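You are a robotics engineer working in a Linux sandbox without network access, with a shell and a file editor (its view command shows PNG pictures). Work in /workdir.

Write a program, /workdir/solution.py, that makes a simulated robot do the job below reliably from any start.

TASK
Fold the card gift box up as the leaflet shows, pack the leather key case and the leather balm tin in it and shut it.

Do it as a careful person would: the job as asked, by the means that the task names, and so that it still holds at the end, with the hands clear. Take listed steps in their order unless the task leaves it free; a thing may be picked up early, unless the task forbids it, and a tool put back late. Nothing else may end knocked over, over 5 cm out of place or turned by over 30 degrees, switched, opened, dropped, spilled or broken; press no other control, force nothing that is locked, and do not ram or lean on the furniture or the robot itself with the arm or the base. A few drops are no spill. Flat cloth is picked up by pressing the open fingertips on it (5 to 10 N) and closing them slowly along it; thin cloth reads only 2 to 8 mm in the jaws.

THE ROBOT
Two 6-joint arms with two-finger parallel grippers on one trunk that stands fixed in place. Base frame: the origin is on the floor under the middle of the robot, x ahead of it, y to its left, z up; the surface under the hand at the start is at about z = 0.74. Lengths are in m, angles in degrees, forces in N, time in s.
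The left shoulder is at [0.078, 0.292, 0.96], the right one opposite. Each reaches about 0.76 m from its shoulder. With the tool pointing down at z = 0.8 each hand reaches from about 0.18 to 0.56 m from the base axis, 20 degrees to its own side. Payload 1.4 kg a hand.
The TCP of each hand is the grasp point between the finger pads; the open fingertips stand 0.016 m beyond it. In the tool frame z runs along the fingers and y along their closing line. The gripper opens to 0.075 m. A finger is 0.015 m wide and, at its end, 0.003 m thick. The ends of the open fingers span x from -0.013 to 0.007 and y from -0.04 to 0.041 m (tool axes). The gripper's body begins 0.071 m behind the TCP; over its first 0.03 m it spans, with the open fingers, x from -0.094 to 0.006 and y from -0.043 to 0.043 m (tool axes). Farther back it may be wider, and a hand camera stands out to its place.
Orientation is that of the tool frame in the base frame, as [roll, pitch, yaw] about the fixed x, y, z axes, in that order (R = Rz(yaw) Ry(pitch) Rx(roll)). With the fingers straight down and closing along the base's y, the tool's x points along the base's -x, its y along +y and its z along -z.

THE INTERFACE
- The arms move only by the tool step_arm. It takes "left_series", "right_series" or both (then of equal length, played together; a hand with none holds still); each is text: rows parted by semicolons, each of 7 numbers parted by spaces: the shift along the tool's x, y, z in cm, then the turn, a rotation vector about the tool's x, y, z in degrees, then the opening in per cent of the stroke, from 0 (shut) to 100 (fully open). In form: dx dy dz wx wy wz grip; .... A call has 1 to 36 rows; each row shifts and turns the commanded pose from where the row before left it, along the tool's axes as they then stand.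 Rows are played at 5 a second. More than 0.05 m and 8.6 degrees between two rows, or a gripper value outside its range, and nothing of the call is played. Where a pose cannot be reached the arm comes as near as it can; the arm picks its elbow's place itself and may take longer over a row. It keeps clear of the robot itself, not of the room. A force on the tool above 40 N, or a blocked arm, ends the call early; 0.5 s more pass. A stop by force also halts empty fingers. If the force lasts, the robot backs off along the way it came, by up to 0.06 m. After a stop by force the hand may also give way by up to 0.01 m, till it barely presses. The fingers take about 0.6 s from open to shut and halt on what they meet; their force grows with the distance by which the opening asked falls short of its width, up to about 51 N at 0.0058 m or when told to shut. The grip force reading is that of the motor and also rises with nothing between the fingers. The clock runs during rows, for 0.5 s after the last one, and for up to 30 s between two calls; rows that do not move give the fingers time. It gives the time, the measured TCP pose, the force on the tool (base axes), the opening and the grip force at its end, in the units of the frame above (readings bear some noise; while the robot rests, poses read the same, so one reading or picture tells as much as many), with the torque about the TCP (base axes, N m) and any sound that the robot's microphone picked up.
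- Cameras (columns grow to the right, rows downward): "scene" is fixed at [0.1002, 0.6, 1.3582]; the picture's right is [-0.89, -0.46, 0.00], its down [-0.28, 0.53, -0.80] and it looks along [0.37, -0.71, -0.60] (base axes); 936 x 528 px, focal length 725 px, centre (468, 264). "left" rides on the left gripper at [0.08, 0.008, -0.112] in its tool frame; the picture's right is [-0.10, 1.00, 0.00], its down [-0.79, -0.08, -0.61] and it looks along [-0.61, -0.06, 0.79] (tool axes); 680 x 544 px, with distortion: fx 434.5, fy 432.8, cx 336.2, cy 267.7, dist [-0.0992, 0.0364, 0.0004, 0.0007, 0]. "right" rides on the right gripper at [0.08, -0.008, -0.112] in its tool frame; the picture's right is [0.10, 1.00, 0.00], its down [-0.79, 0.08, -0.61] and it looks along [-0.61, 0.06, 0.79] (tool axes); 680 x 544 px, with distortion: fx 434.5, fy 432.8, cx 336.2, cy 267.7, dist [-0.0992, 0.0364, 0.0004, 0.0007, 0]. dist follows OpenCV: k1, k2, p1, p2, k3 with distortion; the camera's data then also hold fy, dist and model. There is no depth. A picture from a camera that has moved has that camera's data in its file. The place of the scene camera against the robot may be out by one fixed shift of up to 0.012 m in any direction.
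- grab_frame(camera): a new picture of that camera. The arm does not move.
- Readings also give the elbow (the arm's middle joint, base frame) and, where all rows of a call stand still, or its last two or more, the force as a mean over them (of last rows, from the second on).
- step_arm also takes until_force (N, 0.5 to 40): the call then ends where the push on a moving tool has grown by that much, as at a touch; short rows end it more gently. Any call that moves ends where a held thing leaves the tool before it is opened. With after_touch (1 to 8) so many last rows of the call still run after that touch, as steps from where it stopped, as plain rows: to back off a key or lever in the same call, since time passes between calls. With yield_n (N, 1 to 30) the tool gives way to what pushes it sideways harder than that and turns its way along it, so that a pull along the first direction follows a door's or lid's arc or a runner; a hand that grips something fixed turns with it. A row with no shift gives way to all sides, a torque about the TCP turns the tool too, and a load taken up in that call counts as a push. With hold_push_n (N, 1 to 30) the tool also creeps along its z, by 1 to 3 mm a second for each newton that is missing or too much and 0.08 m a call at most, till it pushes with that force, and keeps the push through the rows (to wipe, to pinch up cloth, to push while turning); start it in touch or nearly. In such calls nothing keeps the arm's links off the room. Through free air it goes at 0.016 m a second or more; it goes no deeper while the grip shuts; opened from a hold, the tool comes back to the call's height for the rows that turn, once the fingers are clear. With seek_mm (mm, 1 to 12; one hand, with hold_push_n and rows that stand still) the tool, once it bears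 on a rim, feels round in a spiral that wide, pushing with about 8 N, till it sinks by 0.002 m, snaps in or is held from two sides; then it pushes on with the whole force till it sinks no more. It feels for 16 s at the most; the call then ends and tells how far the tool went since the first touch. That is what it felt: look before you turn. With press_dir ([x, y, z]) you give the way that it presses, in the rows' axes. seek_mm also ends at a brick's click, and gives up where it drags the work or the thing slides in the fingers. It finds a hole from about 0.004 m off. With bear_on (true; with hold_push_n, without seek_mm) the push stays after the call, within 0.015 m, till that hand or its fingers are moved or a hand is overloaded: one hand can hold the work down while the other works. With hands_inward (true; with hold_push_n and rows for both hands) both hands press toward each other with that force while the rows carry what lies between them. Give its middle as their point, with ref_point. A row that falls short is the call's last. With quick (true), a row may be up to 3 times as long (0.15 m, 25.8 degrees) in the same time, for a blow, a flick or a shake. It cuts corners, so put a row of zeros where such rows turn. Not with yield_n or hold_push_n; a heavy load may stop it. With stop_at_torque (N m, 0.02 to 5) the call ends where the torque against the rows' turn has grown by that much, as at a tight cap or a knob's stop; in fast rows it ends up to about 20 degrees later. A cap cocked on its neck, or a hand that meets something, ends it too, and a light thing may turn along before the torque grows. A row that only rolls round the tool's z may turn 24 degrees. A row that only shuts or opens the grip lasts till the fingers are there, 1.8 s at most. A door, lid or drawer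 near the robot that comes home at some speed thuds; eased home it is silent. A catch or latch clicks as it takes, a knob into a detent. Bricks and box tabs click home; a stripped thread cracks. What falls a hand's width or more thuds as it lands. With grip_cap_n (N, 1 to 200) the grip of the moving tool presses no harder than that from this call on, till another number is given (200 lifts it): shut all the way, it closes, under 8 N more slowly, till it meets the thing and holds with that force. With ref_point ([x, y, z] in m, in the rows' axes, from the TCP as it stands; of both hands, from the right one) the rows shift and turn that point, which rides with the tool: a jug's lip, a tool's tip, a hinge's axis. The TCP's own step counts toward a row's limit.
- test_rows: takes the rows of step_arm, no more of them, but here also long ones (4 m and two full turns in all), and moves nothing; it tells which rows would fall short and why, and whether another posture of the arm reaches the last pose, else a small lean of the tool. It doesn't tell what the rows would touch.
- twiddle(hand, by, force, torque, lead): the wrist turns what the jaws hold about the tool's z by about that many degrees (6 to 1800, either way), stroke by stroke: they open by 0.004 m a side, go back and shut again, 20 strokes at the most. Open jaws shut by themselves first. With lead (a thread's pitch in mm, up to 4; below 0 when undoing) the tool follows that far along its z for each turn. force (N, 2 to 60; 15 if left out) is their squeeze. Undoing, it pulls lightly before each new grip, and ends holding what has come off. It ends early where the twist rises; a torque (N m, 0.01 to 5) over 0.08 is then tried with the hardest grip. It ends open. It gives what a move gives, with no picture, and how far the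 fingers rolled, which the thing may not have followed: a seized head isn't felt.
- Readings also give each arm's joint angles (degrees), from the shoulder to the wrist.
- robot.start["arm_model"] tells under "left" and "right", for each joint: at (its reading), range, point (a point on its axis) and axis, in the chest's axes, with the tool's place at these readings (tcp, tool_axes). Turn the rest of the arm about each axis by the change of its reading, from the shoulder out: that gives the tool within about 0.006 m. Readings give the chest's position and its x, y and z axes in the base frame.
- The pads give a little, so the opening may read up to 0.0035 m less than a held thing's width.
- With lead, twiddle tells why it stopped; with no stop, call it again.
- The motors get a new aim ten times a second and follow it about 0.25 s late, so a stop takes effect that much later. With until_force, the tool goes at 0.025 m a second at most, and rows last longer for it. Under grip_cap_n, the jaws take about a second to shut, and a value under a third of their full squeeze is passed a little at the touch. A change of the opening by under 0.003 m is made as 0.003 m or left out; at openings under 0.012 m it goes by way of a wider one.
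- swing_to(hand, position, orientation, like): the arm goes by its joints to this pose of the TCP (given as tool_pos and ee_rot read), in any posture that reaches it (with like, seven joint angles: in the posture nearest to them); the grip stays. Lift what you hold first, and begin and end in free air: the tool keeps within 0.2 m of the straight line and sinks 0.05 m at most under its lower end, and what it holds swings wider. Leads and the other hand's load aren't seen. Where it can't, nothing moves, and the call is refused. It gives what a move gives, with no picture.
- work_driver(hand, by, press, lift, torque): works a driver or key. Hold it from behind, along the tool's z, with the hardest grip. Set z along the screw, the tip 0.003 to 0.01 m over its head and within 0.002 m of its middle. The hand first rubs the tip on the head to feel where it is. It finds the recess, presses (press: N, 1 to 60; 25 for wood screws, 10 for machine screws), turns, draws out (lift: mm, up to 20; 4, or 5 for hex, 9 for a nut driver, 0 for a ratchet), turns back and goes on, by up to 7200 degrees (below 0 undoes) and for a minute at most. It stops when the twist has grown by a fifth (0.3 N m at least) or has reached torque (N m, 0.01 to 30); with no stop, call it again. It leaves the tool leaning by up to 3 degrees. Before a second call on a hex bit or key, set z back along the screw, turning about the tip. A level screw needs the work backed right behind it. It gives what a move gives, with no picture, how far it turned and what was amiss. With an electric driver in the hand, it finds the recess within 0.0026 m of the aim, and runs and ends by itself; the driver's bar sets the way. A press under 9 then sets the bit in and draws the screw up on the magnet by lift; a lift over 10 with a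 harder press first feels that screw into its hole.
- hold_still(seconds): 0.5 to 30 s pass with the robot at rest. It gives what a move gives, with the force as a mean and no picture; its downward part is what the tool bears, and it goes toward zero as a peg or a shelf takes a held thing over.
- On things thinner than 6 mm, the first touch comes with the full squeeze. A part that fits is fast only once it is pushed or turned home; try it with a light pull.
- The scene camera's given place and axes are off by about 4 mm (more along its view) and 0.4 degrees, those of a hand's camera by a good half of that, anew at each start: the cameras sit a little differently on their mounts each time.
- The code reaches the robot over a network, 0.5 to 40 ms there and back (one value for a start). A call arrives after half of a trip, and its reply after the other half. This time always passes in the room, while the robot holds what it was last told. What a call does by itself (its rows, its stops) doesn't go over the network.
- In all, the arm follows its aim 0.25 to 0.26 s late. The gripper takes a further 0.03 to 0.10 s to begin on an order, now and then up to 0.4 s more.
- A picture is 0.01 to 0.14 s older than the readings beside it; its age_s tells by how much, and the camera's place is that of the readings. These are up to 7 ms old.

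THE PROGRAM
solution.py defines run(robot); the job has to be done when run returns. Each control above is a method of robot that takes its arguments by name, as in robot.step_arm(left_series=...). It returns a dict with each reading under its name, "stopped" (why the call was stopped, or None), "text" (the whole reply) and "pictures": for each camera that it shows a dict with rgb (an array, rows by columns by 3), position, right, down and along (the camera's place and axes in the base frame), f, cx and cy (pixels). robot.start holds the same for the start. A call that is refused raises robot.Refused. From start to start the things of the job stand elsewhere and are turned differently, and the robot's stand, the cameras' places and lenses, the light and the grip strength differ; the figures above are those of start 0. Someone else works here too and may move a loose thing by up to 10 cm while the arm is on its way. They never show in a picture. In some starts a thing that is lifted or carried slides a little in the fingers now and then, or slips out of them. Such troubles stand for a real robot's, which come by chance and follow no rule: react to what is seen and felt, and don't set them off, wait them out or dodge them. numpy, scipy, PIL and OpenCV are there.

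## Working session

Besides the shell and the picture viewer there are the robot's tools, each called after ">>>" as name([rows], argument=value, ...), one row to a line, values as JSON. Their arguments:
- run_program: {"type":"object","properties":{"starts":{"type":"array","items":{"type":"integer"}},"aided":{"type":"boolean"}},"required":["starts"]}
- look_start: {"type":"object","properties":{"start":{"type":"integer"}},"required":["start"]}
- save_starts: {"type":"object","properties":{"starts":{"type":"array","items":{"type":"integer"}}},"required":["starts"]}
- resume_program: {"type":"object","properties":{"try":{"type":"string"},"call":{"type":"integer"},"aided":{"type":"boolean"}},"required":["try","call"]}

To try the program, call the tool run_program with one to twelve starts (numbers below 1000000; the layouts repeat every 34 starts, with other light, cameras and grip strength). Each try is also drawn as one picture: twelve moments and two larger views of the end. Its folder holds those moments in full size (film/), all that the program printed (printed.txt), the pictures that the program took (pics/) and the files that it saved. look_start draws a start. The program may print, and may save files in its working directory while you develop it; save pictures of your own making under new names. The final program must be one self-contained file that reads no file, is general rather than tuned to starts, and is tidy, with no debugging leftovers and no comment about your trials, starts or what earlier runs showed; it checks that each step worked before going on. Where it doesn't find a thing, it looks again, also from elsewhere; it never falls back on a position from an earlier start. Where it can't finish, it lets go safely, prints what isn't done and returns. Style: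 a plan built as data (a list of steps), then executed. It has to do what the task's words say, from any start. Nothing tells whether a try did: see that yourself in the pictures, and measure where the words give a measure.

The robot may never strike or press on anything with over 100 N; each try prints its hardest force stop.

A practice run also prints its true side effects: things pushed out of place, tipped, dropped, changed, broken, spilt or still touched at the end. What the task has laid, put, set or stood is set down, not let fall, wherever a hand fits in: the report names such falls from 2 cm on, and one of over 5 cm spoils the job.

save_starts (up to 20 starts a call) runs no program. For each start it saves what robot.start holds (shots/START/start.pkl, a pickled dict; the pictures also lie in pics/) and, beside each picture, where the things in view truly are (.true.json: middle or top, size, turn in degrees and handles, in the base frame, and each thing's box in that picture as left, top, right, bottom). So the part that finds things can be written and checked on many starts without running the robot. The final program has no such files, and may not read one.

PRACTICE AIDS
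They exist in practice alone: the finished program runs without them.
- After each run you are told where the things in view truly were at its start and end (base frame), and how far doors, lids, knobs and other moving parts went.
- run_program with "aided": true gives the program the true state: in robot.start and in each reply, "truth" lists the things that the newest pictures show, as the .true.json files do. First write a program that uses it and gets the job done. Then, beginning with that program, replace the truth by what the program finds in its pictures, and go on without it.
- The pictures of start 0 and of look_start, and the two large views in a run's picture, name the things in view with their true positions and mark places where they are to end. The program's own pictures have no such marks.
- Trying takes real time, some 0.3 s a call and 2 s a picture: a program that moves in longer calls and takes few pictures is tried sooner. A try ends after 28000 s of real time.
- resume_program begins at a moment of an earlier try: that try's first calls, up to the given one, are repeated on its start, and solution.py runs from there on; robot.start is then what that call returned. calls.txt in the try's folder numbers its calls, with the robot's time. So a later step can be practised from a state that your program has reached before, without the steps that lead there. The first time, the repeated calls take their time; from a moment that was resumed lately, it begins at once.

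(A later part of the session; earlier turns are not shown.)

```bash
cd /workdir; cat src/g_fold.py src/z_dev.py
```

```text
# ---------------------------------------------------------------- how a hand meets the card

KEPT = 0.595            # a crease keeps this share of the angle at which it is held
SQUEEZE = 200           # the grip cap that sets no limit
THINGS = {'key case': (100.0, 48.0, 20.0), 'balm tin': (52.0, 52.0, 21.0)}
FOLD_TOP = np.array([0, -62.0, 52.6])       # the top of the double front wall


def length_of(name):
    """How far a panel stands out from its crease."""
    return ((np.array(PANELS[name].outline) - PANELS[name].hinge) @ PANELS[name].out).max()


def steps(start, end, step):
    return np.linspace(start, end, int(abs(end - start) / step) + 2)[1:]


def ways_across(dips, alongs=(0,)):
    """Ways to set the fingers across a crease: the hand's heading and dip, and the place along the crease."""
    return [(heading, dip, along) for dip in dips for along in alongs for heading in (0, 180)]


def at_crease(frame, how, roll, out, up):
    """The hand with its fingers across a crease, rolled about it; up counts from the card's top."""
    heading, dip, along = how
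    return (frame @ shift(along, out, up + CARD / 2 + 5 * sin(abs(dip))) @ turn(X, roll)
            @ hand_pose((0, 0, 0), heading, dip))


def by_faces(frame, how, angle, grip=25.0):
    """The hand that holds a panel by its faces, with the fingertips at grip from the crease."""
    heading, dip, along = how
    return frame @ turn(X, angle - 90) @ hand_pose((along, 0, grip), heading, dip)


def by_wall(box, name, how):
    """The hand that holds a side or the double front wall from above."""
    if name == 'front':
        return by_faces(box.crease(name) @ shift(y=-3.5), how, 90, 16)
    return by_faces(box.crease(name), how, box.angles[name], 30)


def bending(frame, how, angle, grip, length):
    """Pose and gap of the hand that bends a panel over; far over, the fingers part and the upper one presses on."""
    lean = min(angle - 90, 50)
    gap = CARD + (length - grip + 5) * sin(angle - 90 - lean)
    T = frame @ turn(X, angle) @ shift(how[2], grip, -CARD / 2) @ turn(X, lean - angle) @ shift(y=-gap / 2)
    return T @ hand_pose((0, 0, 0), *how[:2]), gap if angle > 140 else 0.0


def by_top_edge(box, name, how, angle, lift=0.0):
    """The hand that holds an upright ear from above."""
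    heading, dip = how[:2]
    frame = box.crease(name)
    up = np.sign(frame[2, 0])
    return frame @ turn(X, angle) @ shift(up * (4 + lift), 40) @ turn(Y, 90 * up) @ hand_pose((0, 0, 0), 90 + heading, dip)


def standing(point, how, lift=0.0):
    """The hand with its shut fingers standing on a point."""
    return hand_pose(point + (lift + 5 * sin(abs(how[1]))) * Z, *how)


def lifting(box, name, how, angle, off=0.0):
    """The hand whose shut fingers lift the front or back wall from below, near the end of what hangs on it."""
    reach, off = {'front': 93.5, 'back': 195}[name], off + 18 * sin(max(50 - angle, 0))
    return at_crease(box.crease(name), how, -50, reach * cos(angle) + (off + 3) * sin(angle) + 3 * cos(angle),
                     max(reach * sin(angle) - off * cos(angle) - CARD, -1))


def rolling(box, how, front, over, off=0.0):
    """Pose, gap and push of the hand whose upper finger raises the front wall and rolls its upper part over.

    The lower finger then backs the front wall from outside.
    """
    frame = box.crease('front')
    panel = box.bent({'front': front, 'top': over / 2, 'inner': over / 2}).panels()['inner']
    touch = (0, -np.interp(over, (20, 90, 115, 150), (160, 156, 159, 171)),
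             -CARD / 2 - off - 18 * sin(max(50 - front - over, 0)))
    _, out, up = carry(inv(frame) @ panel, touch)
    lean = np.interp(front + over, (20, 90, 150, 180, 210, 240), (50, 40, 38, 26, 14, 0))
    out, up = out + np.interp(over, (60, 120), (3, 0)), up - CARD / 2
    gap = np.clip((np.interp(over, (60, 90), (8, 2)) - out) / cos(lean), 0, 50) if over > 60 else 45.0
    T = at_crease(frame, how, -lean, out + gap / 2 * cos(lean), up - gap / 2 * sin(lean))
    push = panel[:3, 2] * np.interp(over, (15, 40), (2, 6))
    return T, gap, push * (1, 1, 0) * np.interp(over, (70, 100), (1, 0)) + Z * min(push[2], np.interp(over, (90, 120), (9, -2)))


def behind_wall(box, how, off=0.0):
    """The hand whose shut fingers push the back wall from outside, just under the lid."""
    wall = box.panels()['back']
    lean = np.interp(90 - np.degrees(np.arcsin(np.clip(wall[2, 2], -1, 1))), (50, 90), (62, 35))
    return (pose(carry(wall, (how[2], 104, -CARD / 2 - 2.5 - off))) @ turn(Z, yaw_of(box.place)) @ turn(X, -lean)
            @ hand_pose((0, 0, 0), *how[:2]))


def on_lid(box, how, swung, off=0.0):
    """The hand whose shut fingers push the lid from behind, when it has swung so far from flat."""
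    lid = box.bent({'back': min(swung, 90), 'lid': max(swung - 90, 0)}).panels()['lid']
    _, out, up = carry(inv(box.crease('back')) @ lid, (0, 192, -CARD - off))
    return at_crease(box.crease('back'), how, -np.interp(swung, (50, 90, 150, 180), (58, 45, 32, 28)), out, up - CARD / 2)


def over_front(box, how, inward=0.0, above=0.0):
    """The hand that leans out over the front wall, its shut fingers on or over the wall's top."""
    return at_crease(box.crease('front'), how, -35, -4.5 - inward, FOLD_TOP[2] + above)


def bases_between(start, goal):
    """The poses of the base on the way from one lie of the box to another."""
    middle, crease = (0, 50, 0), np.array([0, 66.5, -CARD / 2])
    spin, tilt = wrap(yaw_of(goal.place) - yaw_of(start.place)), goal.tilt - start.tilt
    run = carry(goal.place, middle) - carry(start.place, middle)
    return [pose(run * share) @ turn(Z, spin * share, carry(start.place, middle)) @ start.place
            @ turn(X, -start.tilt - tilt * share, crease)
            for share in steps(0, 1, 1 / max(norm(run) / 18, abs(spin) / 5, abs(tilt) / 5, 2))]


# ---------------------------------------------------------------- the job

class Job(Bench):

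    def stances(self, arm, point, dips=(0, 12, 24, 36)):
        home = bearing(*(shoulder(arm.side) - point)[:2])
        return [(home + by, dip) for dip in dips for by in (0, 30, -30, 60, -60, 90, -90)]

    def carry_box(self, arm, goal):
        """Slides and tips the box, which the hand holds, till it lies as goal does."""
        way, held = Way(arm), inv(self.box.panels()['base']) @ arm.aim.pose
        for base in bases_between(self.box, goal):
            way.add(base @ held, push=-1.5 * Z if goal.tilt == self.box.tilt else 0 * Z)
        self.rig.play(way.wait(2))
        self.box = goal
        note('carried', arm)

    def take_wall(self, arm, name, how):
        T = by_wall(self.box, name, how)
        self.rig.play(self.travel(arm, T @ shift(z=-60), 50).to(T, step=14).to(gap=0, rows=4), grip_cap_n=SQUEEZE)
        note('took wall', arm)

    def let_go(self, arm, back=60.0):
        self.rig.play(Way(arm).to(push=0 * Z, rows=2).wait(3, 45).to(arm.aim.pose @ shift(z=-back)).wait(1, STROKE))

    def move_box(self, goal, walls=('side+', 'side-')):
        """Takes the box by an upright wall and slides it to goal."""
        def poses(option):
            return [by_wall(box, option[0], option[1]) for box in (self.box, goal)]

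        options = [(wall, how) for how in ways_across((0, 12, -12, 24)) for wall in walls]
        for arm in (self.left, self.right):
            try:
                option = self.choose(arm, options, poses, enough=25)
                break
            except Failure:
                continue
        self.park(self.other(arm))
        self.take_wall(arm, *option)
        self.carry_box(arm, goal)
        self.let_go(arm)

    def hold(self, arm, spots, beside, force=16.0, dips=(0, 12, 24, 36)):
        """Pins the card to the table with a fingertip, clear of the poses that the other hand will take."""
        options = [(*carry(self.box.place, (*spot, CARD / 2)), *how) for spot in spots
                   for how in self.stances(arm, carry(self.box.place, (*spot, 0)), dips)]
        chosen = self.choose(arm, options, lambda option: [standing(np.array(option[:3]), option[3:])], beside)
        point, how = np.array(chosen[:3]), chosen[3:]
        self.rig.play(self.travel(arm, standing(point, how, 8), 0))
        self.rig.settle(arm, within=2)
        self.rig.play(Way(arm).to(standing(point, how), rows=2).to(push=-force * Z, rows=3))
        note('holding', arm)

    def crease_grip(self, arm, name, peak, goal=None):
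        frame, length = self.box.crease(name), length_of(name)
        later = (goal or self.box).crease(name)

        def poses(how):
            return [at_crease(frame, how, 0, length - 33, 0), at_crease(frame, how, 40, 15, 18),
                    by_faces(frame, how, 90), by_faces(later, how, 90), bending(later, how, peak, 25, length)[0]]

        alongs = (0, 25, -25) if name.startswith('side') else (0,) if name.startswith('wing') else (0, 30, -30)
        return self.choose(arm, ways_across((10, 0, 20, -10, 30, -20), alongs), poses)

    def prise(self, arm, name, how):
        """Pins the parent with one finger and rolls the panel's edge up with the other, so that it stays raised."""
        frame, length = self.box.crease(name), length_of(name)
        down, inward, span = -frame[:3, 2], -frame[:3, 1], length * cos(self.box.angles[name])

        def rolled(roll, gap, back, lift=0.0):
            T = at_crease(frame, how, roll, -back + (gap / 2 + 1) * cos(roll), (gap / 2 + 1) * sin(roll) + lift)
            pinned = carry(frame, (how[2], -back + 12 * (roll < 0), 0)) - T[:3, 3]
            push = 26 * down + 2 * inward
            return T, np.r_[push, np.cross(pinned, push)]

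        back = min(STROKE - 10 - span, 16)
        wide = back + span + 10
        self.rig.play(Way(arm).to(rolled(-2.3, wide, back, 25)[0], wide).to(rolled(-2.3, wide, back, 6)[0], step=8))
        self.rig.settle(arm)
        T, push = rolled(-2.3, wide, back)
        self.rig.play(Way(arm).to(T, step=4).to(push=push, rows=3).wait(2))
        T, push = rolled(-2.3, back + span, back)
        self.rig.play(Way(arm).to(T, 0, push, rows=3).wait(3), grip_cap_n=13)
        note('pinched', arm)
        back = np.clip(arm.gap - span, 1, 22)
        for r0, r1 in ((-2.3, 10), (10, 20), (20, 30), (30, 40)):
            way = Way(arm)
            for roll in steps(r0, r1, 5.5):
                gap = back * cos(roll) + np.sqrt(length**2 - (back * sin(roll))**2)
                T, push = rolled(roll, gap, back)
                way.add(T, 0, push)
            self.rig.play(way.wait(1), carry_on=True)
            self.view(arm)
            note('roll%d' % r1, arm)
        self.rig.rest(2)
        way = Way(arm).wait(1, min(arm.gap + 15, STROKE))
        for roll in steps(40, 0, 7):
            T, push = rolled(roll, length + 14, 1)
            way.add(T, length + 14, push * 0.6)
        self.rig.play(way.wait(1), grip_cap_n=SQUEEZE)
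        self.view(arm)
        note('unrolled', arm)
        return self.stand_up(arm, name, how, 24.0)

    def stand_up(self, arm, name, how, angle):
        """With one finger in the crease, shuts the fingers on a raised panel, which stands it upright.

        Returns how far from the crease they then hold it.
        """
        frame, length = self.box.crease(name), length_of(name)
        depth, way = length * sin(angle), Way(arm)
        for bent in steps(angle - 5, 90, 6):
            climbed = max(length - depth / sin(min(bent, max(angle, 50))), 0)
            gap = (length - climbed) * cos(bent)
            way.add(at_crease(frame, how, 0, climbed * cos(bent) + gap / 2, climbed * sin(bent)), max(gap - 5, 0),
                    -10 * frame[:3, 2])
        self.rig.play(way.to(gap=0, rows=2).to(push=-3 * frame[:3, 2], rows=2), carry_on=True)
        note('gripped', arm)
        if not 1.0 < arm.gap < 6.5:
            return None
        grip = np.clip(carry(inv(frame), arm.pose[:3, 3])[2], 6, length - 8)
        self.rig.play(Way(arm).to(by_faces(frame, how, 90, grip), rows=2))
        self.box.angles[name] = 90.0
        return grip

    def overbend(self, arm, name, how, grip, peak):
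        """Holds a panel so far over that it springs back to where it is wanted."""
        frame, length, rest = self.box.crease(name), length_of(name), KEPT * peak
        way = Way(arm)
        for bent in steps(90, peak + 3, 6):
            way.add(*bending(frame, how, bent, grip, length), -6 * frame[:3, 2])
        self.rig.play(way.wait(2), carry_on=True)
        self.view(arm)
        note('bent', arm)
        self.rig.rest(5)
        way = Way(arm)
        for bent in steps(peak + 3, rest, 6):
            way.add(*bending(frame, how, bent, grip, length), -2 * frame[:3, 2])
        self.rig.play(way.wait(1).to(gap=40, push=(0, 0, 0), rows=3).to(by_faces(frame, how, rest, 85)), carry_on=True)
        self.box.angles[name] = rest
        note('released', arm)

    def fold_up(self, arm, name, peak, goal=None):
        how = self.crease_grip(arm, name, peak, goal and self.box.at(goal))
        for _ in range(3):
            self.rig.play(self.travel(arm, at_crease(self.box.crease(name), how, 0, 15, 75), STROKE).wait(1),
                          grip_cap_n=SQUEEZE)
            self.look(arm, {name: 20})
            grip = self.prise(arm, name, how)
            if grip:
                break
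        else:
            raise Failure('the %s does not come up' % name)
        if goal is not None:
            self.carry_box(arm, self.box.at(goal))
        self.overbend(arm, name, how, grip, peak)
        self.look(arm, {name: 15})

    def raise_wall(self, holder, lifted, arm, name, how, peak):
        """One hand lifts the box so that the other gets under a flat wall, then holds it down while that is raised."""
        down, outward = holder.aim.pose, self.box.crease(name)[:3, 1]
        T = lifting(self.box, name, how, 0)
        self.rig.play(Way(holder).to(lifted, push=0 * Z, step=15, swivel=4), self.travel(arm, pose(35 * outward + 8 * Z) @ T, 0))
        self.rig.settle(arm, within=1.5)
        self.view(arm)
        note('lifted', holder, arm)
        self.rig.play(Way(arm).to(pose(28 * outward) @ T, push=-1 * Z, rows=2).to(T, step=8).wait(1))
        self.rig.play(Way(holder).to(down, step=12, swivel=3).to(push=-14 * Z, rows=3).wait(1))
        note('under', holder, arm)
        way = Way(arm)
        for angle in steps(8, peak + 7, 6):
            way.add(lifting(self.box, name, how, angle), push=0 * Z)
        self.rig.play(way.wait(1), carry_on=True)
        self.view(arm)
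        note('raised', holder, arm)
        self.rig.rest(4)
        way, rest = Way(arm), 0.56 * peak
        for angle in steps(peak + 7, rest, 8):
            way.add(lifting(self.box, name, how, angle, 22 * (peak + 7 - angle) / (peak + 7 - rest)))
        self.rig.play(way.by(45 * outward))
        self.box.angles[name] = rest

    def raise_back(self, place, then):
        """One hand rocks the box forward, the other backs the wall while the box comes down again."""
        L, R, level = self.left, self.right, self.box.at(place)

        def rocked(share, back=None):
            tilt = turn(X, 50 * (1 - share), np.array([0, -68, -CARD / 2]))
            return level.at(place @ tilt).bent({'back': 92 * share if back is None else back})

        rest = level.bent({'back': KEPT * 90})
        how = self.choose(R, ways_across((0, 10, -10, 20, -20)), lambda how: [
            behind_wall(rocked(0), how) @ shift(z=-190), behind_wall(rocked(0), how), behind_wall(rocked(1), how),
            behind_wall(rest, how), behind_wall(rest, how) @ shift(z=-160)])
        held = self.choose(L, ways_across((0, 12, -12, 24), (0, 30, -30)), lambda how: [
            by_wall(box, 'front', how) for box in (self.box, level, rocked(0), rest.at(then, 'back'))])
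        self.take_wall(L, 'front', held)
        self.carry_box(L, level)
        ready = self.travel(R, behind_wall(rocked(0), how, 12) @ shift(z=-190), 0)
        way = Way(L)
        for share in steps(1, 0, 0.1):
            way.add(by_wall(rocked(share, 0), 'front', held), push=-2 * Z)
        self.rig.play(way, ready)
        self.view(R)
        note('rocked', L, R)
        self.rig.play(Way(R).to(behind_wall(rocked(0), how, 12)))
        self.rig.settle(L, R, within=2)
        self.view(R)
        note('under', L, R)
        for s0, s1 in ((0, 0.33), (0.33, 0.66), (0.66, 1)):
            holding, pushing = Way(L), Way(R)
            for share in steps(s0, s1, 0.07):
                box = rocked(share)
                push = 6 * share * box.panels()['back'][:3, 2]
                holding.add(by_wall(box, 'front', held), push=-push - (2 + 6 * share) * Z)
                pushing.add(behind_wall(box, how), push=push)
            self.rig.play(holding.wait(1), pushing.wait(1), carry_on=True)
            self.view(L)
            note('raising', L, R)
        self.rig.rest(4)
        way = Way(R)
        for back in steps(90, rest.angles['back'], 7):
            way.add(behind_wall(rocked(1, back), how, (90 - back) / 4), push=0 * Z)
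        self.rig.play(way.to(way.last.pose @ shift(z=-160)), Way(L).to(push=-2 * Z, rows=4))
        self.box = rest
        self.park(R)
        self.look(L, {'back': 15, 'lid': 8})
        self.carry_box(L, self.box.at(then, 'back'))
        self.let_go(L)

    def ear_grip(self, arm, name):
        def poses(how):
            return [by_top_edge(self.box, name, how, angle) for angle in (0, 50, 100, 155)]

        how = self.choose(arm, ways_across((0, 10, -10, 20, -20, 30)), poses)
        return how, poses(how)

    def turn_ear(self, arm, name, how, peak=152.0):
        angle, rest = self.box.angles[name], KEPT * peak
        self.rig.play(self.travel(arm, by_top_edge(self.box, name, how, angle, 45), 36))
        self.rig.settle(arm)
        self.rig.play(Way(arm).to(by_top_edge(self.box, name, how, angle), step=12).to(gap=0, rows=4))
        note('ear', arm)
        way = Way(arm)
        for bent in steps(angle, peak, 8):
            way.add(by_top_edge(self.box, name, how, bent))
        self.rig.play(way.wait(2))
        note('turned', arm)
        self.rig.rest(5)
        way = Way(arm)
        for bent in steps(peak, rest, 8):
            way.add(by_top_edge(self.box, name, how, bent))
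        self.rig.play(way.to(gap=30, rows=3).to(by_top_edge(self.box, name, how, rest, 70), step=15))
        self.box.angles[name] = rest
        note('released', arm)

    def thing_grips(self, name):
        yaw = yaw_of(self.things[name])
        askew = (0, 15, -15, 25, -25) if name == 'key case' else (0, 30, -30, 60, -60, 90)
        return [(yaw + flip + by, dip, roll) for dip in (0, 15, -15, 30, -25, 40) for roll in (0, 8, -8)
                for by in askew for flip in (0, 180)]

    def put_aside(self, name, goal):
        """Takes a thing between the fingers and slides it over the table."""
        arm, start = self.left, self.things[name]

        def at(place, how, lift=0.0):
            heading, dip, roll = how
            return (pose(place[:3, 3]) @ turn(Z, wrap(yaw_of(place) - yaw_of(start)))
                    @ hand_pose((0, 0, 5 + 5 * sin(abs(dip)) + 35 * sin(abs(roll)) + lift), heading, dip, roll))

        how = self.choose(arm, self.thing_grips(name), lambda how: [at(start, how), at(goal, how)])
        self.rig.play(self.travel(arm, at(start, how, 35), STROKE))
        self.rig.settle(arm, within=1.5)
        self.rig.play(Way(arm).to(at(start, how), step=10).to(gap=0, rows=6), grip_cap_n=20)
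        note('took', arm)
        self.rig.play(Way(arm).to(at(goal, how), step=20).wait(2))
        self.rig.play(Way(arm).to(gap=STROKE, rows=3).by(50 * Z), grip_cap_n=SQUEEZE)
        self.things[name] = goal


# ================================================================ development only
import pickle, sys, os, time, traceback
np.set_printoptions(precision=1, suppress=True, linewidth=200)
LOG=open('log.txt','w')
def log(*a): print(*a,file=LOG,flush=True)
TRUE={'front':'front wall','top':'wall top','inner':'inner wall','back':'back wall','lid':'lid','flap':'lid flap'}
for _k,_w in(('+','right'),('-','left')): TRUE.update({'side'+_k:_w+' side','front ear'+_k:_w+' front ear','back ear'+_k:_w+' back ear','wing'+_k:_w+' lid wing'})
SHORT={n:(''.join(w[0] for w in n.split())+n[-1] if ' ' in n else n[0]+n[-1] if n[-1] in '+-' else n[:2]) for n in TRUE}
class Spy:
    def __init__(s,robot):
        s.robot=robot;s.calls=0;s.truth={};s.start=robot.start;s.Refused=robot.Refused;s.take(robot.start);s.stamp=time.time();s.t=0
    def take(s,r):
        if 'truth' in r:
            s.fresh={t['name'].replace('card gift box ',''):t for t in r['truth']};s.truth.update(s.fresh)
        s.t=r.get('t',getattr(s,'t',0))
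    def __getattr__(s,n):
        def f(**k):
            r=getattr(s.robot,n)(**k);s.calls+=1;s.take(r)
            if n=='step_arm':
                if r['stopped']: log('   STOP',s.calls,r['stopped'])
                for line in r['text'].split('\n'):
                    if any(w in line.lower() for w in('click','thud','sound','short','crack','left the')): log('   TEXT',s.calls,line[:200])
            return r
        return f
def true_box(spy):
    T=spy.truth;b=T['card gift box'];A={n:T[t]['now'] for n,t in TRUE.items() if t in T}
    if b['tilt']>25 and A.get('back',0)>20 and 'lid' in T and T['lid']['pivot'][2]<.748:
        N=[n for n in('back','lid','flap','wing+','wing-') if TRUE[n] in spy.fresh] or['back','lid']
        P=np.array([T[TRUE[n]]['pivot'][:2] for n in N])*1000;Q=np.array([{'lid':(0,117.6),'wing+':(82,179.3),'wing-':(-82,179.3)}.get(n,PANELS[n].hinge) for n in N],float)
        ax=T[TRUE[N[0]]]['axis'];y0=bearing(*ax[:2])+{'wing+':90,'wing-':-90}.get(N[0],0);p,q=P-P.mean(0),Q-Q.mean(0)
        yaw=bearing((p*q).sum()+3000*cos(y0),(q[:,0]*p[:,1]-q[:,1]*p[:,0]).sum()+3000*sin(y0))
        return Box(box_at(*(P.mean(0)-turn(Z,yaw)[:2,:2]@Q.mean(0)),yaw),A,'back')
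    P=[np.array(b['centre'][:2])*1000];Q=[(0,0)];ang=[b['yaw']]
    for n in('side+','side-','front','back'):
        t=spy.fresh.get(TRUE[n])
        if t: P.append(np.array(t['pivot'][:2])*1000);Q.append(PANELS[n].hinge)
    P,Q=np.array(P),np.array(Q,float);p,q=P-P.mean(0),Q-Q.mean(0)
    yaw=bearing((p*q).sum()+3000*cos(b['yaw']),(q[:,0]*p[:,1]-q[:,1]*p[:,0]).sum()+3000*sin(b['yaw']))
    c=P.mean(0)-turn(Z,yaw)[:2,:2]@Q.mean(0)
    return Box(box_at(*c,yaw),{n:T[t]['now'] for n,t in TRUE.items() if t in T})
def show(box,names=None): return '%.1f %.1f %.1f '%(*box.place[:2,3],yaw_of(box.place)%360)+' '.join('%s=%.0f'%(SHORT[n],a) for n,a in box.angles.items() if abs(a)>0.7 and(names is None or n in names))
def note(tag,*arms):
    spy=JOB.rig.robot;t=true_box(spy) if spy.truth else JOB.box;B=inv(t.place);b=spy.truth.get('card gift box',{})
    log(' ',spy.calls,tag,*['%s tip%s aim%s F%s g%.1f/%.0f'%(a.side[0],carry(B,a.pose[:3,3]),carry(B,a.aim.pose[:3,3]),B[:3,:3]@a.force,a.gap,a.squeeze) for a in arms],'|',show(t),'tilt%s'%b['tilt'] if b.get('tilt') else '')
class Dev(Job):
    use_truth=True
    def view(self,arm):
        v=Job.view(self,arm);spy=self.rig.robot
        if spy.truth:
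            os.makedirs('views',exist_ok=True);t=true_box(spy)
            pickle.dump(dict(view={k:x for k,x in v.__dict__.items() if k!='light'},true=(t.place,t.angles,t.resting),prior=(self.box.place,dict(self.box.angles),self.box.resting) if self.box else None,fresh=list(spy.fresh)),open('views/%03d.pkl'%spy.calls,'wb'))
        return v
    def look(self,arm,creases=None,**k):
        fit=Job.look(self,arm,creases,**k);spy=self.rig.robot
        log(' ',spy.calls,'look',arm.side[0],'%.2f'%fit.share,show(self.box,creases or()),*(['| true',show(true_box(spy),creases or())] if spy.truth else []))
        if self.use_truth: self.box=true_box(spy)
        return fit
    def choose(self,arm,options,poses_for,beside=(),quiet=False,**k):
        o=Job.choose(self,arm,options,poses_for,beside,**k)
        if not quiet: log('   chose',arm.side[0],o if isinstance(o[0],str) else np.round(o,0),'room %.0f'%min(self.room(arm,T) for T in poses_for(o)),*['apart %.0f'%min(between_arms(*((T,U) if arm is self.left else(U,T))) for T in poses_for(o) for U in beside)][:1] if len(beside) else [])
        return o
    def true_things(self):
        T=self.rig.robot.truth;self.things={n:on_table(*np.array(T['leather '+n]['centre'][:2])*1000,T['leather '+n]['yaw']) for n in THINGS}
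def save(tag):
    spy=JOB.rig.robot;JOB.rig.robot=None
    def plain(o):
        if isinstance(o,Arm): return('ARM',o.side)
        if isinstance(o,Box): return('BOX',o.place,o.angles,o.resting)
        return o
    d=dict(arms={s:dict(a.__dict__,aim=tuple(a.aim)) for s,a in JOB.rig.arms.items()},job={k:plain(v) for k,v in JOB.__dict__.items() if k!='rig'},calls=spy.calls,truth=spy.truth)
    pickle.dump(d,open('state_%d.pkl'%spy.calls,'wb'));JOB.rig.robot=spy;log('SAVED',tag,spy.calls,'t=%.0f'%spy.t)
def begin(robot,run_dir=None,call=None):
    global JOB
    spy=Spy(robot);JOB=Dev(spy)
    if run_dir:
        d=pickle.load(open('/workdir/runs/%s/state_%d.pkl'%(run_dir,call),'rb'))
        for s,a in d['arms'].items(): JOB.rig.arms[s].__dict__.update(a,aim=Aim(*a['aim']))
        for k,v in d['job'].items():
            if isinstance(v,tuple) and len(v) and isinstance(v[0],str): v=JOB.rig.arms[v[1]] if v[0]=='ARM' else Box(*v[1:]) if v[0]=='BOX' else v
            setattr(JOB,k,v)
        spy.calls=d['calls'];spy.truth=d['truth']|spy.truth
        if 'fresh' not in spy.__dict__: spy.fresh={}
    return JOB
def run(robot):
    try: experiment(robot)
    except Exception: log(traceback.format_exc())
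```

```bash
cd /workdir; for f in x1 x3 x6 x7 x8 x9 x10 x13 x14 x20 fake load util; do echo "#### $f"; cat dev/$f.py; done; cat dev/mk.sh dev/last.sh
```

```text
#### x1
def crease(j,arm,name,peak,goal=None):
    how=j.crease_grip(arm,name,peak+4,goal)
    for _ in range(4):
        j.rig.play(j.travel(arm,at_crease(j.box.crease(name),how,0,15,75),STROKE).wait(1),grip_cap_n=SQUEEZE);j.look(arm,{name:20})
        grip=j.prise(arm,name,how)
        if grip: break
    if goal is not None: j.carry_box(arm,goal)
    j.overbend(arm,name,how,grip,peak);j.look(arm,{name:15})
def ears(j,arm,kind,spots):
    G={n:j.ear_grip(arm,n) for n in(kind+'+',kind+'-')}
    j.rig.play(j.travel(arm,by_top_edge(j.box,kind+'+',G[kind+'+'][0],40,70),STROKE).wait(1));j.look(arm,{'side+':5,'side-':5},spread=(15,5))
    j.hold(j.other(arm),spots,[T for _,P in G.values() for T in P])
    for n in G:
        j.turn_ear(arm,n,G[n][0]);j.rig.play(Way(arm).wait(2,STROKE));j.look(arm,{n:15,'side+':5,'side-':5})
def experiment(robot):
    j=begin(robot,'019_start9',37);L,R=j.left,j.right;j.table_x=250;j.true_things()
    j.put_aside('balm tin',on_table(360,380,yaw_of(j.things['balm tin'])));j.put_aside('key case',on_table(460,370,yaw_of(j.things['key case'])))
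    j.park(L);save('aside')
    crease(j,R,'side+',146,box_at(400,-20,150));crease(j,R,'side-',146)
    save('sides')
    j.move_box(box_at(400,50,175));j.park(R)
    ears(j,L,'front ear',[(0,180),(0,225),(0,140)]);save('front ears')
    j.move_box(box_at(400,-50,190));j.park(L)
    ears(j,R,'back ear',[(0,-150),(0,-165)]);save('back ears')
#### x3
def pin(j,arm,spot,how,force):
    point=carry(j.box.place,(*spot,CARD/2));how=(yaw_of(j.box.place)+how[0],*how[1:])
    j.rig.play(j.travel(arm,standing(point,how)@shift(z=-75),0).to(standing(point,how,8),step=20))
    j.rig.settle(arm,within=2)
    j.rig.play(Way(arm).to(standing(point,how),rows=2).to(push=-force*Z,rows=3));note('holding',arm)
def experiment(robot):
    j=begin(robot,'023_start9',139);L,R=j.left,j.right
    j.rig.play(Way(L).to(push=0*Z,rows=2).by(70*Z));j.park(L)
    goal=box_at(405,-30,180);g=lambda place,h:by_faces(Box(place).crease('side-'),h,j.box.angles['side-'],30)
    h=j.choose(R,[(hd,d,0) for d in(0,12,-12,24) for hd in(0,180)],lambda h:[g(j.box.place,h),g(goal,h),pose(50*Z)@g(goal,h)],[rolling(Box(goal),(180,0,50),75,10)[0]])
    T=g(j.box.place,h);j.rig.play(j.travel(R,T@shift(z=-40),50).to(T,step=14).to(gap=0,rows=4));j.carry_box(R,goal)
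    how=j.choose(L,[(hd,d,50) for d in(0,10,20,-10) for hd in(180,0)],lambda how:[rolling(j.box,how,f,0)[0] for f in(0,40,75)])
    T=rolling(j.box,how,0,0)[0];out=-j.box.place[:3,1]
    j.rig.play(Way(R).by(50*Z,push=0*Z,step=15),j.travel(L,pose(25*out+8*Z)@T,0));j.rig.settle(L);note('lifted',L,R);j.view(L)
    j.rig.play(Way(L).to(pose(20*out)@T,push=-1*Z,rows=2).to(T,step=8).wait(1));note('under',L,R)
    j.rig.play(Way(R).by(-50*Z,step=12).to(push=-14*Z,rows=3).wait(1));note('down',L,R)
    for a0,a1 in((8,25),(25,50),(50,75)):
        w=Way(L)
        for a in steps(a0,a1,6): w.add(*rolling(j.box,how,a,10))
        j.rig.play(w.wait(1));note('raise',L,R)
    j.rig.rest(3)
    w=Way(L)
    for a in steps(75,40,8): w.add(rolling(j.box,how,a,0,(75-a)*.5)[0],push=0*Z)
    j.rig.play(w);note('released',L,R)
    j.rig.play(Way(R).to(gap=40,push=0*Z,rows=3).to(R.aim.pose@shift(z=-60)).wait(1,STROKE))
    j.look(R,{'front':15})
    save('front raised')
    pin(j,R,(0,44),(90,42),26)
    how=j.choose(L,[(hd,d,0) for d in(10,0,20,-10) for hd in(180,0)],lambda how:[rolling(j.box,how,*a)[0] for a in((40,0),(90,0),(90,60),(90,120),(90,180))],[R.pose])
    f0=j.box.angles['front'];j.how=how
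    j.rig.play(Way(L).to(*rolling(j.box,how,f0,0,18)[:2]).to(rolling(j.box,how,f0,0)[0],step=8));w=Way(L)
    for a in steps(f0,90,7): w.add(*rolling(j.box,how,a,5))
    j.rig.play(w.wait(1));note('pushed',L,R);o=5
    for o1 in(30,60,90,120,150,165,180):
        w=Way(L)
        for a in steps(o,o1,7): w.add(*rolling(j.box,how,90,a))
        j.rig.play(w.wait(1));note('roll%d'%o1,L);o=o1
    j.rig.play(Way(L).to(gap=0,rows=5));note('squeezed',L,R);save('squeezed')
    j.rig.play(Way(L).to(push=0*Z,rows=2).to(gap=40,rows=3).by(80*Z),Way(R).wait(5).to(push=0*Z,rows=3).to(R.aim.pose@shift(z=-80)));note('free',L,R)
    j.look(L,{'front':5,'top':5,'inner':5});save('front')
#### x6
def pin(j,arm,spot,how,force):
    point=carry(j.box.place,(*spot,CARD/2));how=(yaw_of(j.box.place)+how[0],*how[1:])
    j.rig.play(j.travel(arm,standing(point,how)@shift(z=-75),0).to(standing(point,how,8),step=20))
    j.rig.settle(arm,within=2)
    j.rig.play(Way(arm).to(standing(point,how),rows=2).to(push=-force*Z,rows=3));note('holding',arm)
def experiment(robot):
    j=begin(robot,'029_start9',156);L,R=j.left,j.right
    pin(j,R,(0,44),(90,42),26)
    how=j.choose(L,[(hd,d,0) for d in(10,0,20,-10) for hd in(180,0)],lambda how:[rolling(j.box,how,*a)[0] for a in((40,0),(90,0),(90,60),(90,120),(90,150))],[R.pose])
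    f0=j.box.angles['front'];j.how=how
    j.rig.play(Way(L).to(*rolling(j.box,how,f0,0,18)[:2]).to(rolling(j.box,how,f0,0)[0],step=8));w=Way(L)
    for a in steps(f0,90,7): w.add(*rolling(j.box,how,a,5))
    j.rig.play(w.wait(1));note('pushed',L,R);o=5
    for o1 in(90,120,135,150):
        w=Way(L)
        for a in steps(o,o1,6): w.add(*rolling(j.box,how,90,a))
        j.rig.play(w.wait(1),carry_on=True);note('roll%d'%o1,L,R);o=o1
    save('rolled');fr=j.box.crease('front')
    low=lambda gap:at_crease(fr,how,0,2-gap/2,3)
    j.rig.play(Way(L).to(low(36),36,-1*Z,rows=3).wait(1),carry_on=True);note('low',L,R)
    for g in(30,24,18,12,6,0):
        j.rig.play(Way(L).to(low(max(g,9)),g,rows=2).wait(1),carry_on=True);note('squeeze%d'%g,L)
    j.rig.rest(3);save('squeezed')
    j.rig.play(Way(L).to(push=0*Z,rows=2).to(gap=40,rows=3).by(90*Z),Way(R).wait(5).to(push=0*Z,rows=3).to(R.aim.pose@shift(z=-80)));note('free',L,R)
    j.box=j.box.bent({'front':90,'top':90,'inner':90})
    j.look(L,{'front':5,'top':5,'inner':5});save('front')
#### x7
def experiment(robot):
    j=begin(robot,'030_start9',172);L,R=j.left,j.right;how=j.how
    fr=j.box.crease('front');low=lambda gap,up=3,al=0:at_crease(fr,(how[0],how[1],al),0,2-gap/2,up)
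    j.rig.play(Way(L).to(low(9,10),0,-4*Z,rows=3).wait(2),carry_on=True,grip_cap_n=13);note('cap',L)
    for f in(14,20,25,30):
        j.rig.play(Way(L).to(low(9,0),push=-f*Z,rows=3).wait(2),carry_on=True);note('drag%d'%f,L)
    j.rig.play(Way(L).to(push=0*Z,rows=5).wait(2),carry_on=True,grip_cap_n=200);note('squeezed',L)
    j.rig.play(Way(L).wait(4,30),carry_on=True);note('gap30',L)
    j.rig.play(Way(L).by(70*Z,push=0*Z).wait(2,75));note('up',L);j.view(L)
    T=lambda up:at_crease(fr,(how[0],0,0),0,-4.5,54+up)
    j.rig.play(Way(L).to(T(12),0).wait(3));j.rig.settle(L)
    j.rig.play(Way(L).to(T(0),rows=3))
    for f in(12,28):
        j.rig.play(Way(L).to(push=-f*Z,rows=4).wait(2),carry_on=True);note('press%d'%f,L)
    j.rig.play(Way(L).to(push=0*Z,rows=4).by(40*Z));note('free',L,R)
    j.rig.play(Way(R).to(push=0*Z,rows=3).to(R.aim.pose@shift(z=-70)));note('free',L,R)
    j.box=j.box.bent({'front':90,'top':90,'inner':90});j.look(R,{'front':5,'top':5,'inner':5});save('front')
#### x8
def lid_at(x,y,yaw): return box_at(x,y,yaw)@shift(y=-190)
def experiment(robot):
    j=begin(robot,'035_start9',191);L,R=j.left,j.right
    j.rig.play(Way(R).by(60*Z),Way(L).by(30*Z));j.park(R)
    j.raise_back(box_at(400,10,180),lid_at(390,-50,165))
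    j.rig.play(Way(L).wait(1));j.look(L,{'back':15})
    save('tipped')
    assert j.box.resting=='back'
    j.park(L)
    j.fold_up(R,'wing+',158);save('wing+')
#### x9
def experiment(robot):
    j=begin(robot,'037_start9',240);L,R=j.left,j.right
    j.fold_up(R,'wing-',158);save('wing-')
    j.park(R)
    j.fold_up(L,'flap',150);save('flap')
    goal=j.box.at(box_at(400,20,180),'base')
    held=j.choose(L,ways_across((0,12,-12,24),(0,30,-30)),lambda how:[by_wall(j.box,'front',how)@shift(z=-60)]+[by_wall(b,'front',how) for b in(j.box,goal)])
    j.take_wall(L,'front',held);j.carry_box(L,goal);j.let_go(L);j.look(L,{'back':10,'lid':5});save('upright')
#### x10
def pack(j,name,spot):
    arm=j.left;start=j.things[name]
    at=lambda place,heading,dip,lift=0:hand_pose(place[:3,3]+(5+5*sin(abs(dip))+lift)*Z,heading,dip)
    goal=j.box.place@shift(*spot,CARD/2);yb=yaw_of(j.box.place)
    if name=='key case': opts=[(yaw_of(start)+a,yb+b,d) for d in(0,10,-10) for a in(0,180) for b in(90,270)]
    else: opts=[(a,yb+b,d) for d in(0,10,-10) for a in(180,150,210,120,240) for b in(0,90,270)]
    o=j.choose(arm,opts,lambda o:[at(start,o[0],o[2]),at(goal,o[1],o[2]),at(goal,o[1],o[2],70)])
    j.rig.play(j.travel(arm,at(start,o[0],o[2],35),STROKE));j.rig.settle(arm,within=1.5)
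    j.rig.play(Way(arm).to(at(start,o[0],o[2]),step=10).to(gap=0,rows=6),grip_cap_n=20);note('took',arm)
    j.rig.play(Way(arm).by(70*Z,step=20).swing(at(goal,o[1],o[2],70)));j.rig.settle(arm,within=1.5);j.view(arm)
    j.rig.play(Way(arm).to(at(goal,o[1],o[2],5),step=15).to(at(goal,o[1],o[2]),push=-2*Z,rows=3).wait(1));note('down',arm)
    j.rig.play(Way(arm).to(gap=arm.gap+10,push=0*Z,rows=4).by(85*Z,step=20),grip_cap_n=SQUEEZE);j.view(arm);note('up',arm)
    T=j.rig.robot.truth['leather '+name];log(name,carry(inv(j.box.place),np.array(T['centre'])*1000),T['yaw'])
def shutting(box,how,back,lid,off=0.0):
    """upper finger on the lid, lower one on the back wall"""
    fr=box.crease('back');P=box.bent({'back':back,'lid':lid}).panels()
    low=carry(inv(fr)@P['back'],(0,np.interp(lid,(0,90),(104,104)),-CARD/2-off))
    return low
def experiment(robot):
    j=begin(robot,'038_start9',296);L,R=j.left,j.right;j.true_things()
    pack(j,'key case',(-36,3));pack(j,'balm tin',(30,3));save('packed')
    hl=j.choose(L,ways_across((0,10,-10,20)),lambda how:[over_front(j.box,how),over_front(j.box,how,0,40)])
    hr=j.choose(R,ways_across((0,10,-10,20)),lambda how:[on_lid(j.box,how,a) for a in(40,90,150,180)]+[on_lid(j.box,how,40,20)@shift(z=-100)]);j.hl,j.hr=hl,hr
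    j.rig.play(j.travel(L,over_front(j.box,hl,0,10),0),j.travel(R,on_lid(j.box,hr,40,20)@shift(z=-100),0));j.rig.settle(L)
    j.rig.play(Way(L).to(over_front(j.box,hl),rows=2).to(push=-16*Z,rows=3),Way(R).to(on_lid(j.box,hr,40,20)));note('pinned',L,R)
    a0=40
    for a1 in(60,80,95,110,125,140,150):
        w=Way(R)
        for a in steps(a0,a1,7): w.add(on_lid(j.box,hr,a))
        j.rig.play(w.wait(1));j.view(L);note('swung%d'%a1,R);a0=a1
    save('swung')
#### x13
def experiment(robot):
    j=begin(robot,'038_start9',265);L,R=j.left,j.right
    j.park(R)
    j.fold_up(L,'flap',104)
    goal=j.box.at(box_at(400,20,180),'base')
    held=j.choose(L,ways_across((0,12,-12,24),(0,30,-30)),lambda how:[by_wall(j.box,'front',how)@shift(z=-60)]+[by_wall(b,'front',how) for b in(j.box,goal)])
    j.take_wall(L,'front',held);j.carry_box(L,goal);j.let_go(L);j.look(L,{'back':10,'lid':5});save('upright')
    hl,hr=(180,0,0),(0,0,15)
    nrm=lambda a:j.box.bent({'back':min(a,90),'lid':max(a-90,0)}).panels()['lid'][:3,2]
    fr=j.box.crease('front');horn=lambda y,z,lean:at_crease(fr,hl,-lean,-66.5-y,z-1.5)
    j.rig.play(j.travel(L,horn(-62,64,45),0),j.travel(R,on_lid(j.box,hr,40,20)@shift(z=-100),0));j.rig.settle(L)
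    j.rig.play(Way(L).to(horn(-62,54,45),rows=2).to(push=-16*Z,rows=3),Way(R).to(on_lid(j.box,hr,40,20)));note('pinned',L,R)
    w=Way(R)
    for a in steps(40,147,7): w.add(on_lid(j.box,hr,a),push=np.interp(a,(40,90,150),(0,1.5,2))*nrm(a))
    j.rig.play(w.wait(1));note('swung',L,R);save('swung')
    j.rig.play(Way(L).to(push=0*Z,rows=3).to(horn(-64,60,45)).to(horn(-105,62,30)).to(horn(-102,62,0)),Way(R).wait(5).to(on_lid(j.box,hr,153),push=2*nrm(153),rows=3));j.rig.settle(L);j.view(L);note('ready',L,R);save('ready')
    out=-j.box.place[:3,1]
    for y,lean,f in((-82,0,0.5),(-72,6,1.5),(-62,14,2),(-54,22,2.5)):
        j.rig.play(Way(L).to(horn(y,61,lean),push=-f*out,rows=3).wait(1),Way(R).to(push=(2+f*.5)*nrm(153),rows=3));note('horn%d'%y,L,R)
    j.view(L)
    j.rig.play(Way(R).to(on_lid(j.box,hr,163),rows=4).wait(1));note('lowered',L,R)
    j.rig.play(Way(L).to(horn(-75,64,30),push=0*Z,rows=3).to(horn(-130,110,30)));j.view(L);note('away',L,R);save('tucked')
    for a1,f in((172,3),(180,4),(183,10)):
        j.rig.play(Way(R).to(on_lid(j.box,hr,a1),push=f*nrm(a1),rows=3).wait(2));note('press%d %d'%(a1,f),R)
    j.rig.rest(3);save('pressed')
    j.rig.play(Way(R).to(push=0*Z,rows=4).by(30*Z,step=6));note('off',R);j.view(L);note('off',R)
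    j.rig.rest(20);j.view(L);note('later',R)
#### x14
def experiment(robot):
    j=begin(robot,'043_start9',302);L,R=j.left,j.right;j.box=true_box(j.rig.robot)
    hl,hr=(180,0,0),(0,0,15)
    nrm=lambda a:j.box.bent({'back':min(a,90),'lid':max(a-90,0)}).panels()['lid'][:3,2]
    horn=lambda y,z,lean:at_crease(j.box.crease('front'),hl,-lean,-66.5-y,z-1.5)
    j.rig.play(Way(R).to(on_lid(j.box,hr,153),push=-2*Z,rows=3).wait(1));note('low',L,R);j.rig.settle(R,within=2);note('settled',L,R)
    j.rig.play(Way(L).to(push=0*Z,rows=3).to(horn(-68,59,48)).to(horn(-105,60,30)).to(horn(-102,60,0)));j.rig.settle(L);j.look(L,{'lid':5,'flap':10});note('ready',L,R);save('ready')
    out=-j.box.place[:3,1]
    w=Way(L)
    for y,lean,f in((-82,0,0.5),(-72,6,1.5),(-62,13,2),(-54,20,2.5)): w.to(horn(y,60,lean),push=-f*out,rows=2)
    j.rig.play(w.wait(1),Way(R).to(push=-3*Z+1*out,rows=8));note('horn',L,R)
    j.rig.settle(L,within=2);note('horn',L,R)
    j.rig.play(Way(R).to(on_lid(j.box,hr,165),push=-6*Z+1*out,rows=4).wait(1));note('lowered',L,R)
    j.rig.settle(R,within=4);note('lowered',L,R)
    j.rig.play(Way(L).to(horn(-75,64,30),push=0*Z,rows=3).to(horn(-130,110,30)),Way(R).to(push=-3*Z,rows=3));j.view(L);note('away',L,R);save('tucked')
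    for a1,f in((172,3),(180,4),(183,10)):
        j.rig.play(Way(R).to(on_lid(j.box,hr,a1),push=-f*Z,rows=3).wait(2));note('press%d %d'%(a1,f),R)
    j.rig.rest(3);save('pressed')
    j.rig.play(Way(R).to(push=0*Z,rows=4).by(30*Z,step=6));note('off',R);j.view(L);note('off',R)
    j.rig.rest(20);j.view(L);note('later',R)
#### x20
def experiment(robot):
    t0=time.time();j=begin(robot);spy=j.rig.robot;L,R=j.left,j.right;j.leaflet_x=540;log('begin',time.time())
    for x,y,z,hd,dip in((300,330,1000,190,8),(300,150,1000,180,5),(390,130,990,100,10)):
        j.rig.play(*[Way(a).to(j.over(a,a.aim.pose,230)).swing(hand_pose((x,y*SIGN[a.side],z),hd*SIGN[a.side],dip),0).wait(2) for a in(L,R)])
        j.view(L);j.view(R)
    j.park(L,R);j.rig.picture('scene');log('end',time.time(),time.time()-t0,spy.t)
#### fake
"""Dry run of solution.py with a kinematic stand-in for the robot: finds crashes and unreachable plans."""
import sys,os,pickle,numpy as np
os.makedirs('/tmp/fake',exist_ok=True);os.chdir('/tmp/fake')
G={};exec(compile(open('/workdir/solution.py').read(),'solution.py','exec'),G)
from scipy.spatial.transform import Rotation as Rot
class Fake:
    class Refused(Exception): pass
    def __init__(s,n):
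        s.start=pickle.load(open(f'/workdir/shots/{n}/start.pkl','rb'));s.T={k:G['read_pose'](s.start,k)@G['shift'](z=-15) for k in('left','right')};s.g=dict(left=75,right=75);s.t=0
    def reply(s):
        r=dict(text='',stopped=None,t=s.t)
        for k,T in s.T.items(): r.update({k+'_tool_pos':T[:3,3]/1000,k+'_ee_rot':Rot.from_matrix(T[:3,:3]).as_euler('xyz',degrees=True),k+'_ft_force':[0,0,0],k+'_finger_gap':max(s.g[k],2.5)/1000,k+'_grip_force':0})
        return r
    def step_arm(s,**k):
        J=G['JOB']
        for side in s.T:
            if side+'_series' in k:
                rows=k[side+'_series'].split(';');assert len(rows)<=36
                s.g[side]=float(rows[-1].split()[6])*.75;a=J.rig.arms[side];s.T[side]=G['link_poses'](side,a.goal)[-1]@G['shift'](z=-15)
        s.t+=len(rows)*.2+.5;return s.reply()
    def hold_still(s,seconds): s.t+=seconds;return s.reply()
    def grab_frame(s,camera): return dict(s.reply(),pictures=s.start['pictures'])
Dev=G['Dev']
def look(self,arm,creases=None,**k): self.rig.robot.calls+=1;return G['Fit'](self.box,None,1.0,None)
Dev.look=look;G['true_box']=lambda spy:G['JOB'].box
play=G['Rig'].play
def checked(self,*ways,**o):
    J=G['JOB'];n=max(len(w.aims) for w in ways);worst=(99,);near=(99,)
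    for i in range(n):
        P={a.side:a.aim for a in self.arms.values()};P.update({w.arm.side:w.aims[min(i,len(w.aims)-1)] for w in ways if w.aims})
        for w in ways: worst=min(worst,(round(J.room(w.arm,P[w.arm.side].pose,P[w.arm.side].gap)),w.arm.side,i,n))
        if np.linalg.norm((P['left'].pose-P['right'].pose)[:3,3])<400: near=min(near,(round(G['between_arms'](P['left'].pose,P['right'].pose)),i,n))
    if worst[0]<3 or near[0]<0: G['log']('   !!',self.robot.calls,sys._getframe(1).f_code.co_name,worst,near)
    return play(self,*ways,**o)
G['Rig'].play=checked
G['run'](Fake(int(sys.argv[1])))
print(''.join(l for l in open('log.txt') if len(sys.argv)>2 or 'tip[' not in l))
#### load
import pickle,json,glob,os,sys,time
for _f in sorted(glob.glob('/workdir/src/[a-y]_*.py')): exec(compile(open(_f).read(),_f,'exec'))
np.set_printoptions(precision=2, suppress=True, linewidth=170)
def loadpic(base):
    p=json.load(open(base+'.json')); p['rgb']=cv2.imread(base+'.png')[:,:,::-1].copy(); return p
def overlay(view,box,camera=None,im=None):
    im=view.rgb[...,::-1].copy() if im is None else im
    im[(view.hidden>0)&(cv2.erode(view.hidden,np.ones((3,3),np.uint8))==0)]=(255,0,255)
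    e=visible_edges(view,box,view.camera if camera is None else camera)
    for p,b in zip(e.pixels,e.bare): cv2.circle(im,tuple(int(round(v*16)) for v in p),14,(0,255,0) if b else (255,80,0),-1,cv2.LINE_AA,4)
    return im
def loadview(f):
    d=pickle.load(open(f,'rb'));w=d['view'];v=View(dict(rgb=w['rgb'],f=w['focal'][0],fy=w['focal'][1],cx=w['centre'][0]+.5,cy=w['centre'][1]+.5,dist=w['distortion']),w['camera']);v.hidden=w['hidden']
    return v,(Box(*d['true']) if d.get('true') else None),(Box(*d['prior']) if d['prior'] else None),d
#### util
import pickle,json,numpy as np,cv2
def load(i): return pickle.load(open(f'/workdir/shots/{i}/start.pkl','rb'))
def truth(i):
    T={}
    for c in ['scene','left','right']:
        for t in json.load(open(f'/workdir/shots/{i}/pics/000_{c}.true.json'))['things']: T[t['name']]=t
    return T
def loadpic(base):
    p=json.load(open(base+'.json')); p['rgb']=cv2.imread(base+'.png')[:,:,::-1].copy(); return p
def proj(p,X):
    X=np.asarray(X,float)-np.array(p['position'])
    x=X@np.array(p['right']);y=X@np.array(p['down']);z=X@np.array(p['along'])
    x=x/z;y=y/z
    if 'dist' in p:
        k1,k2,p1,p2,k3=p['dist'];r=x*x+y*y;s=1+k1*r+k2*r*r+k3*r**3
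        x,y=x*s+2*p1*x*y+p2*(r+2*x*x),y*s+p1*(r+2*y*y)+2*p2*x*y
    return np.stack([p['f']*x+p['cx'],p.get('fy',p['f'])*y+p['cy']],-1)
#!/bin/bash
cd /workdir; cat src/[a-y]_*.py src/z_dev.py "$@" > solution.py; python3 -m py_compile solution.py
#!/bin/bash
cd /workdir; date; d=$(ls -dt runs/* | head -1); echo $d; cat $d/log.txt | sed "$1"; tail -1 $d/calls.txt
```

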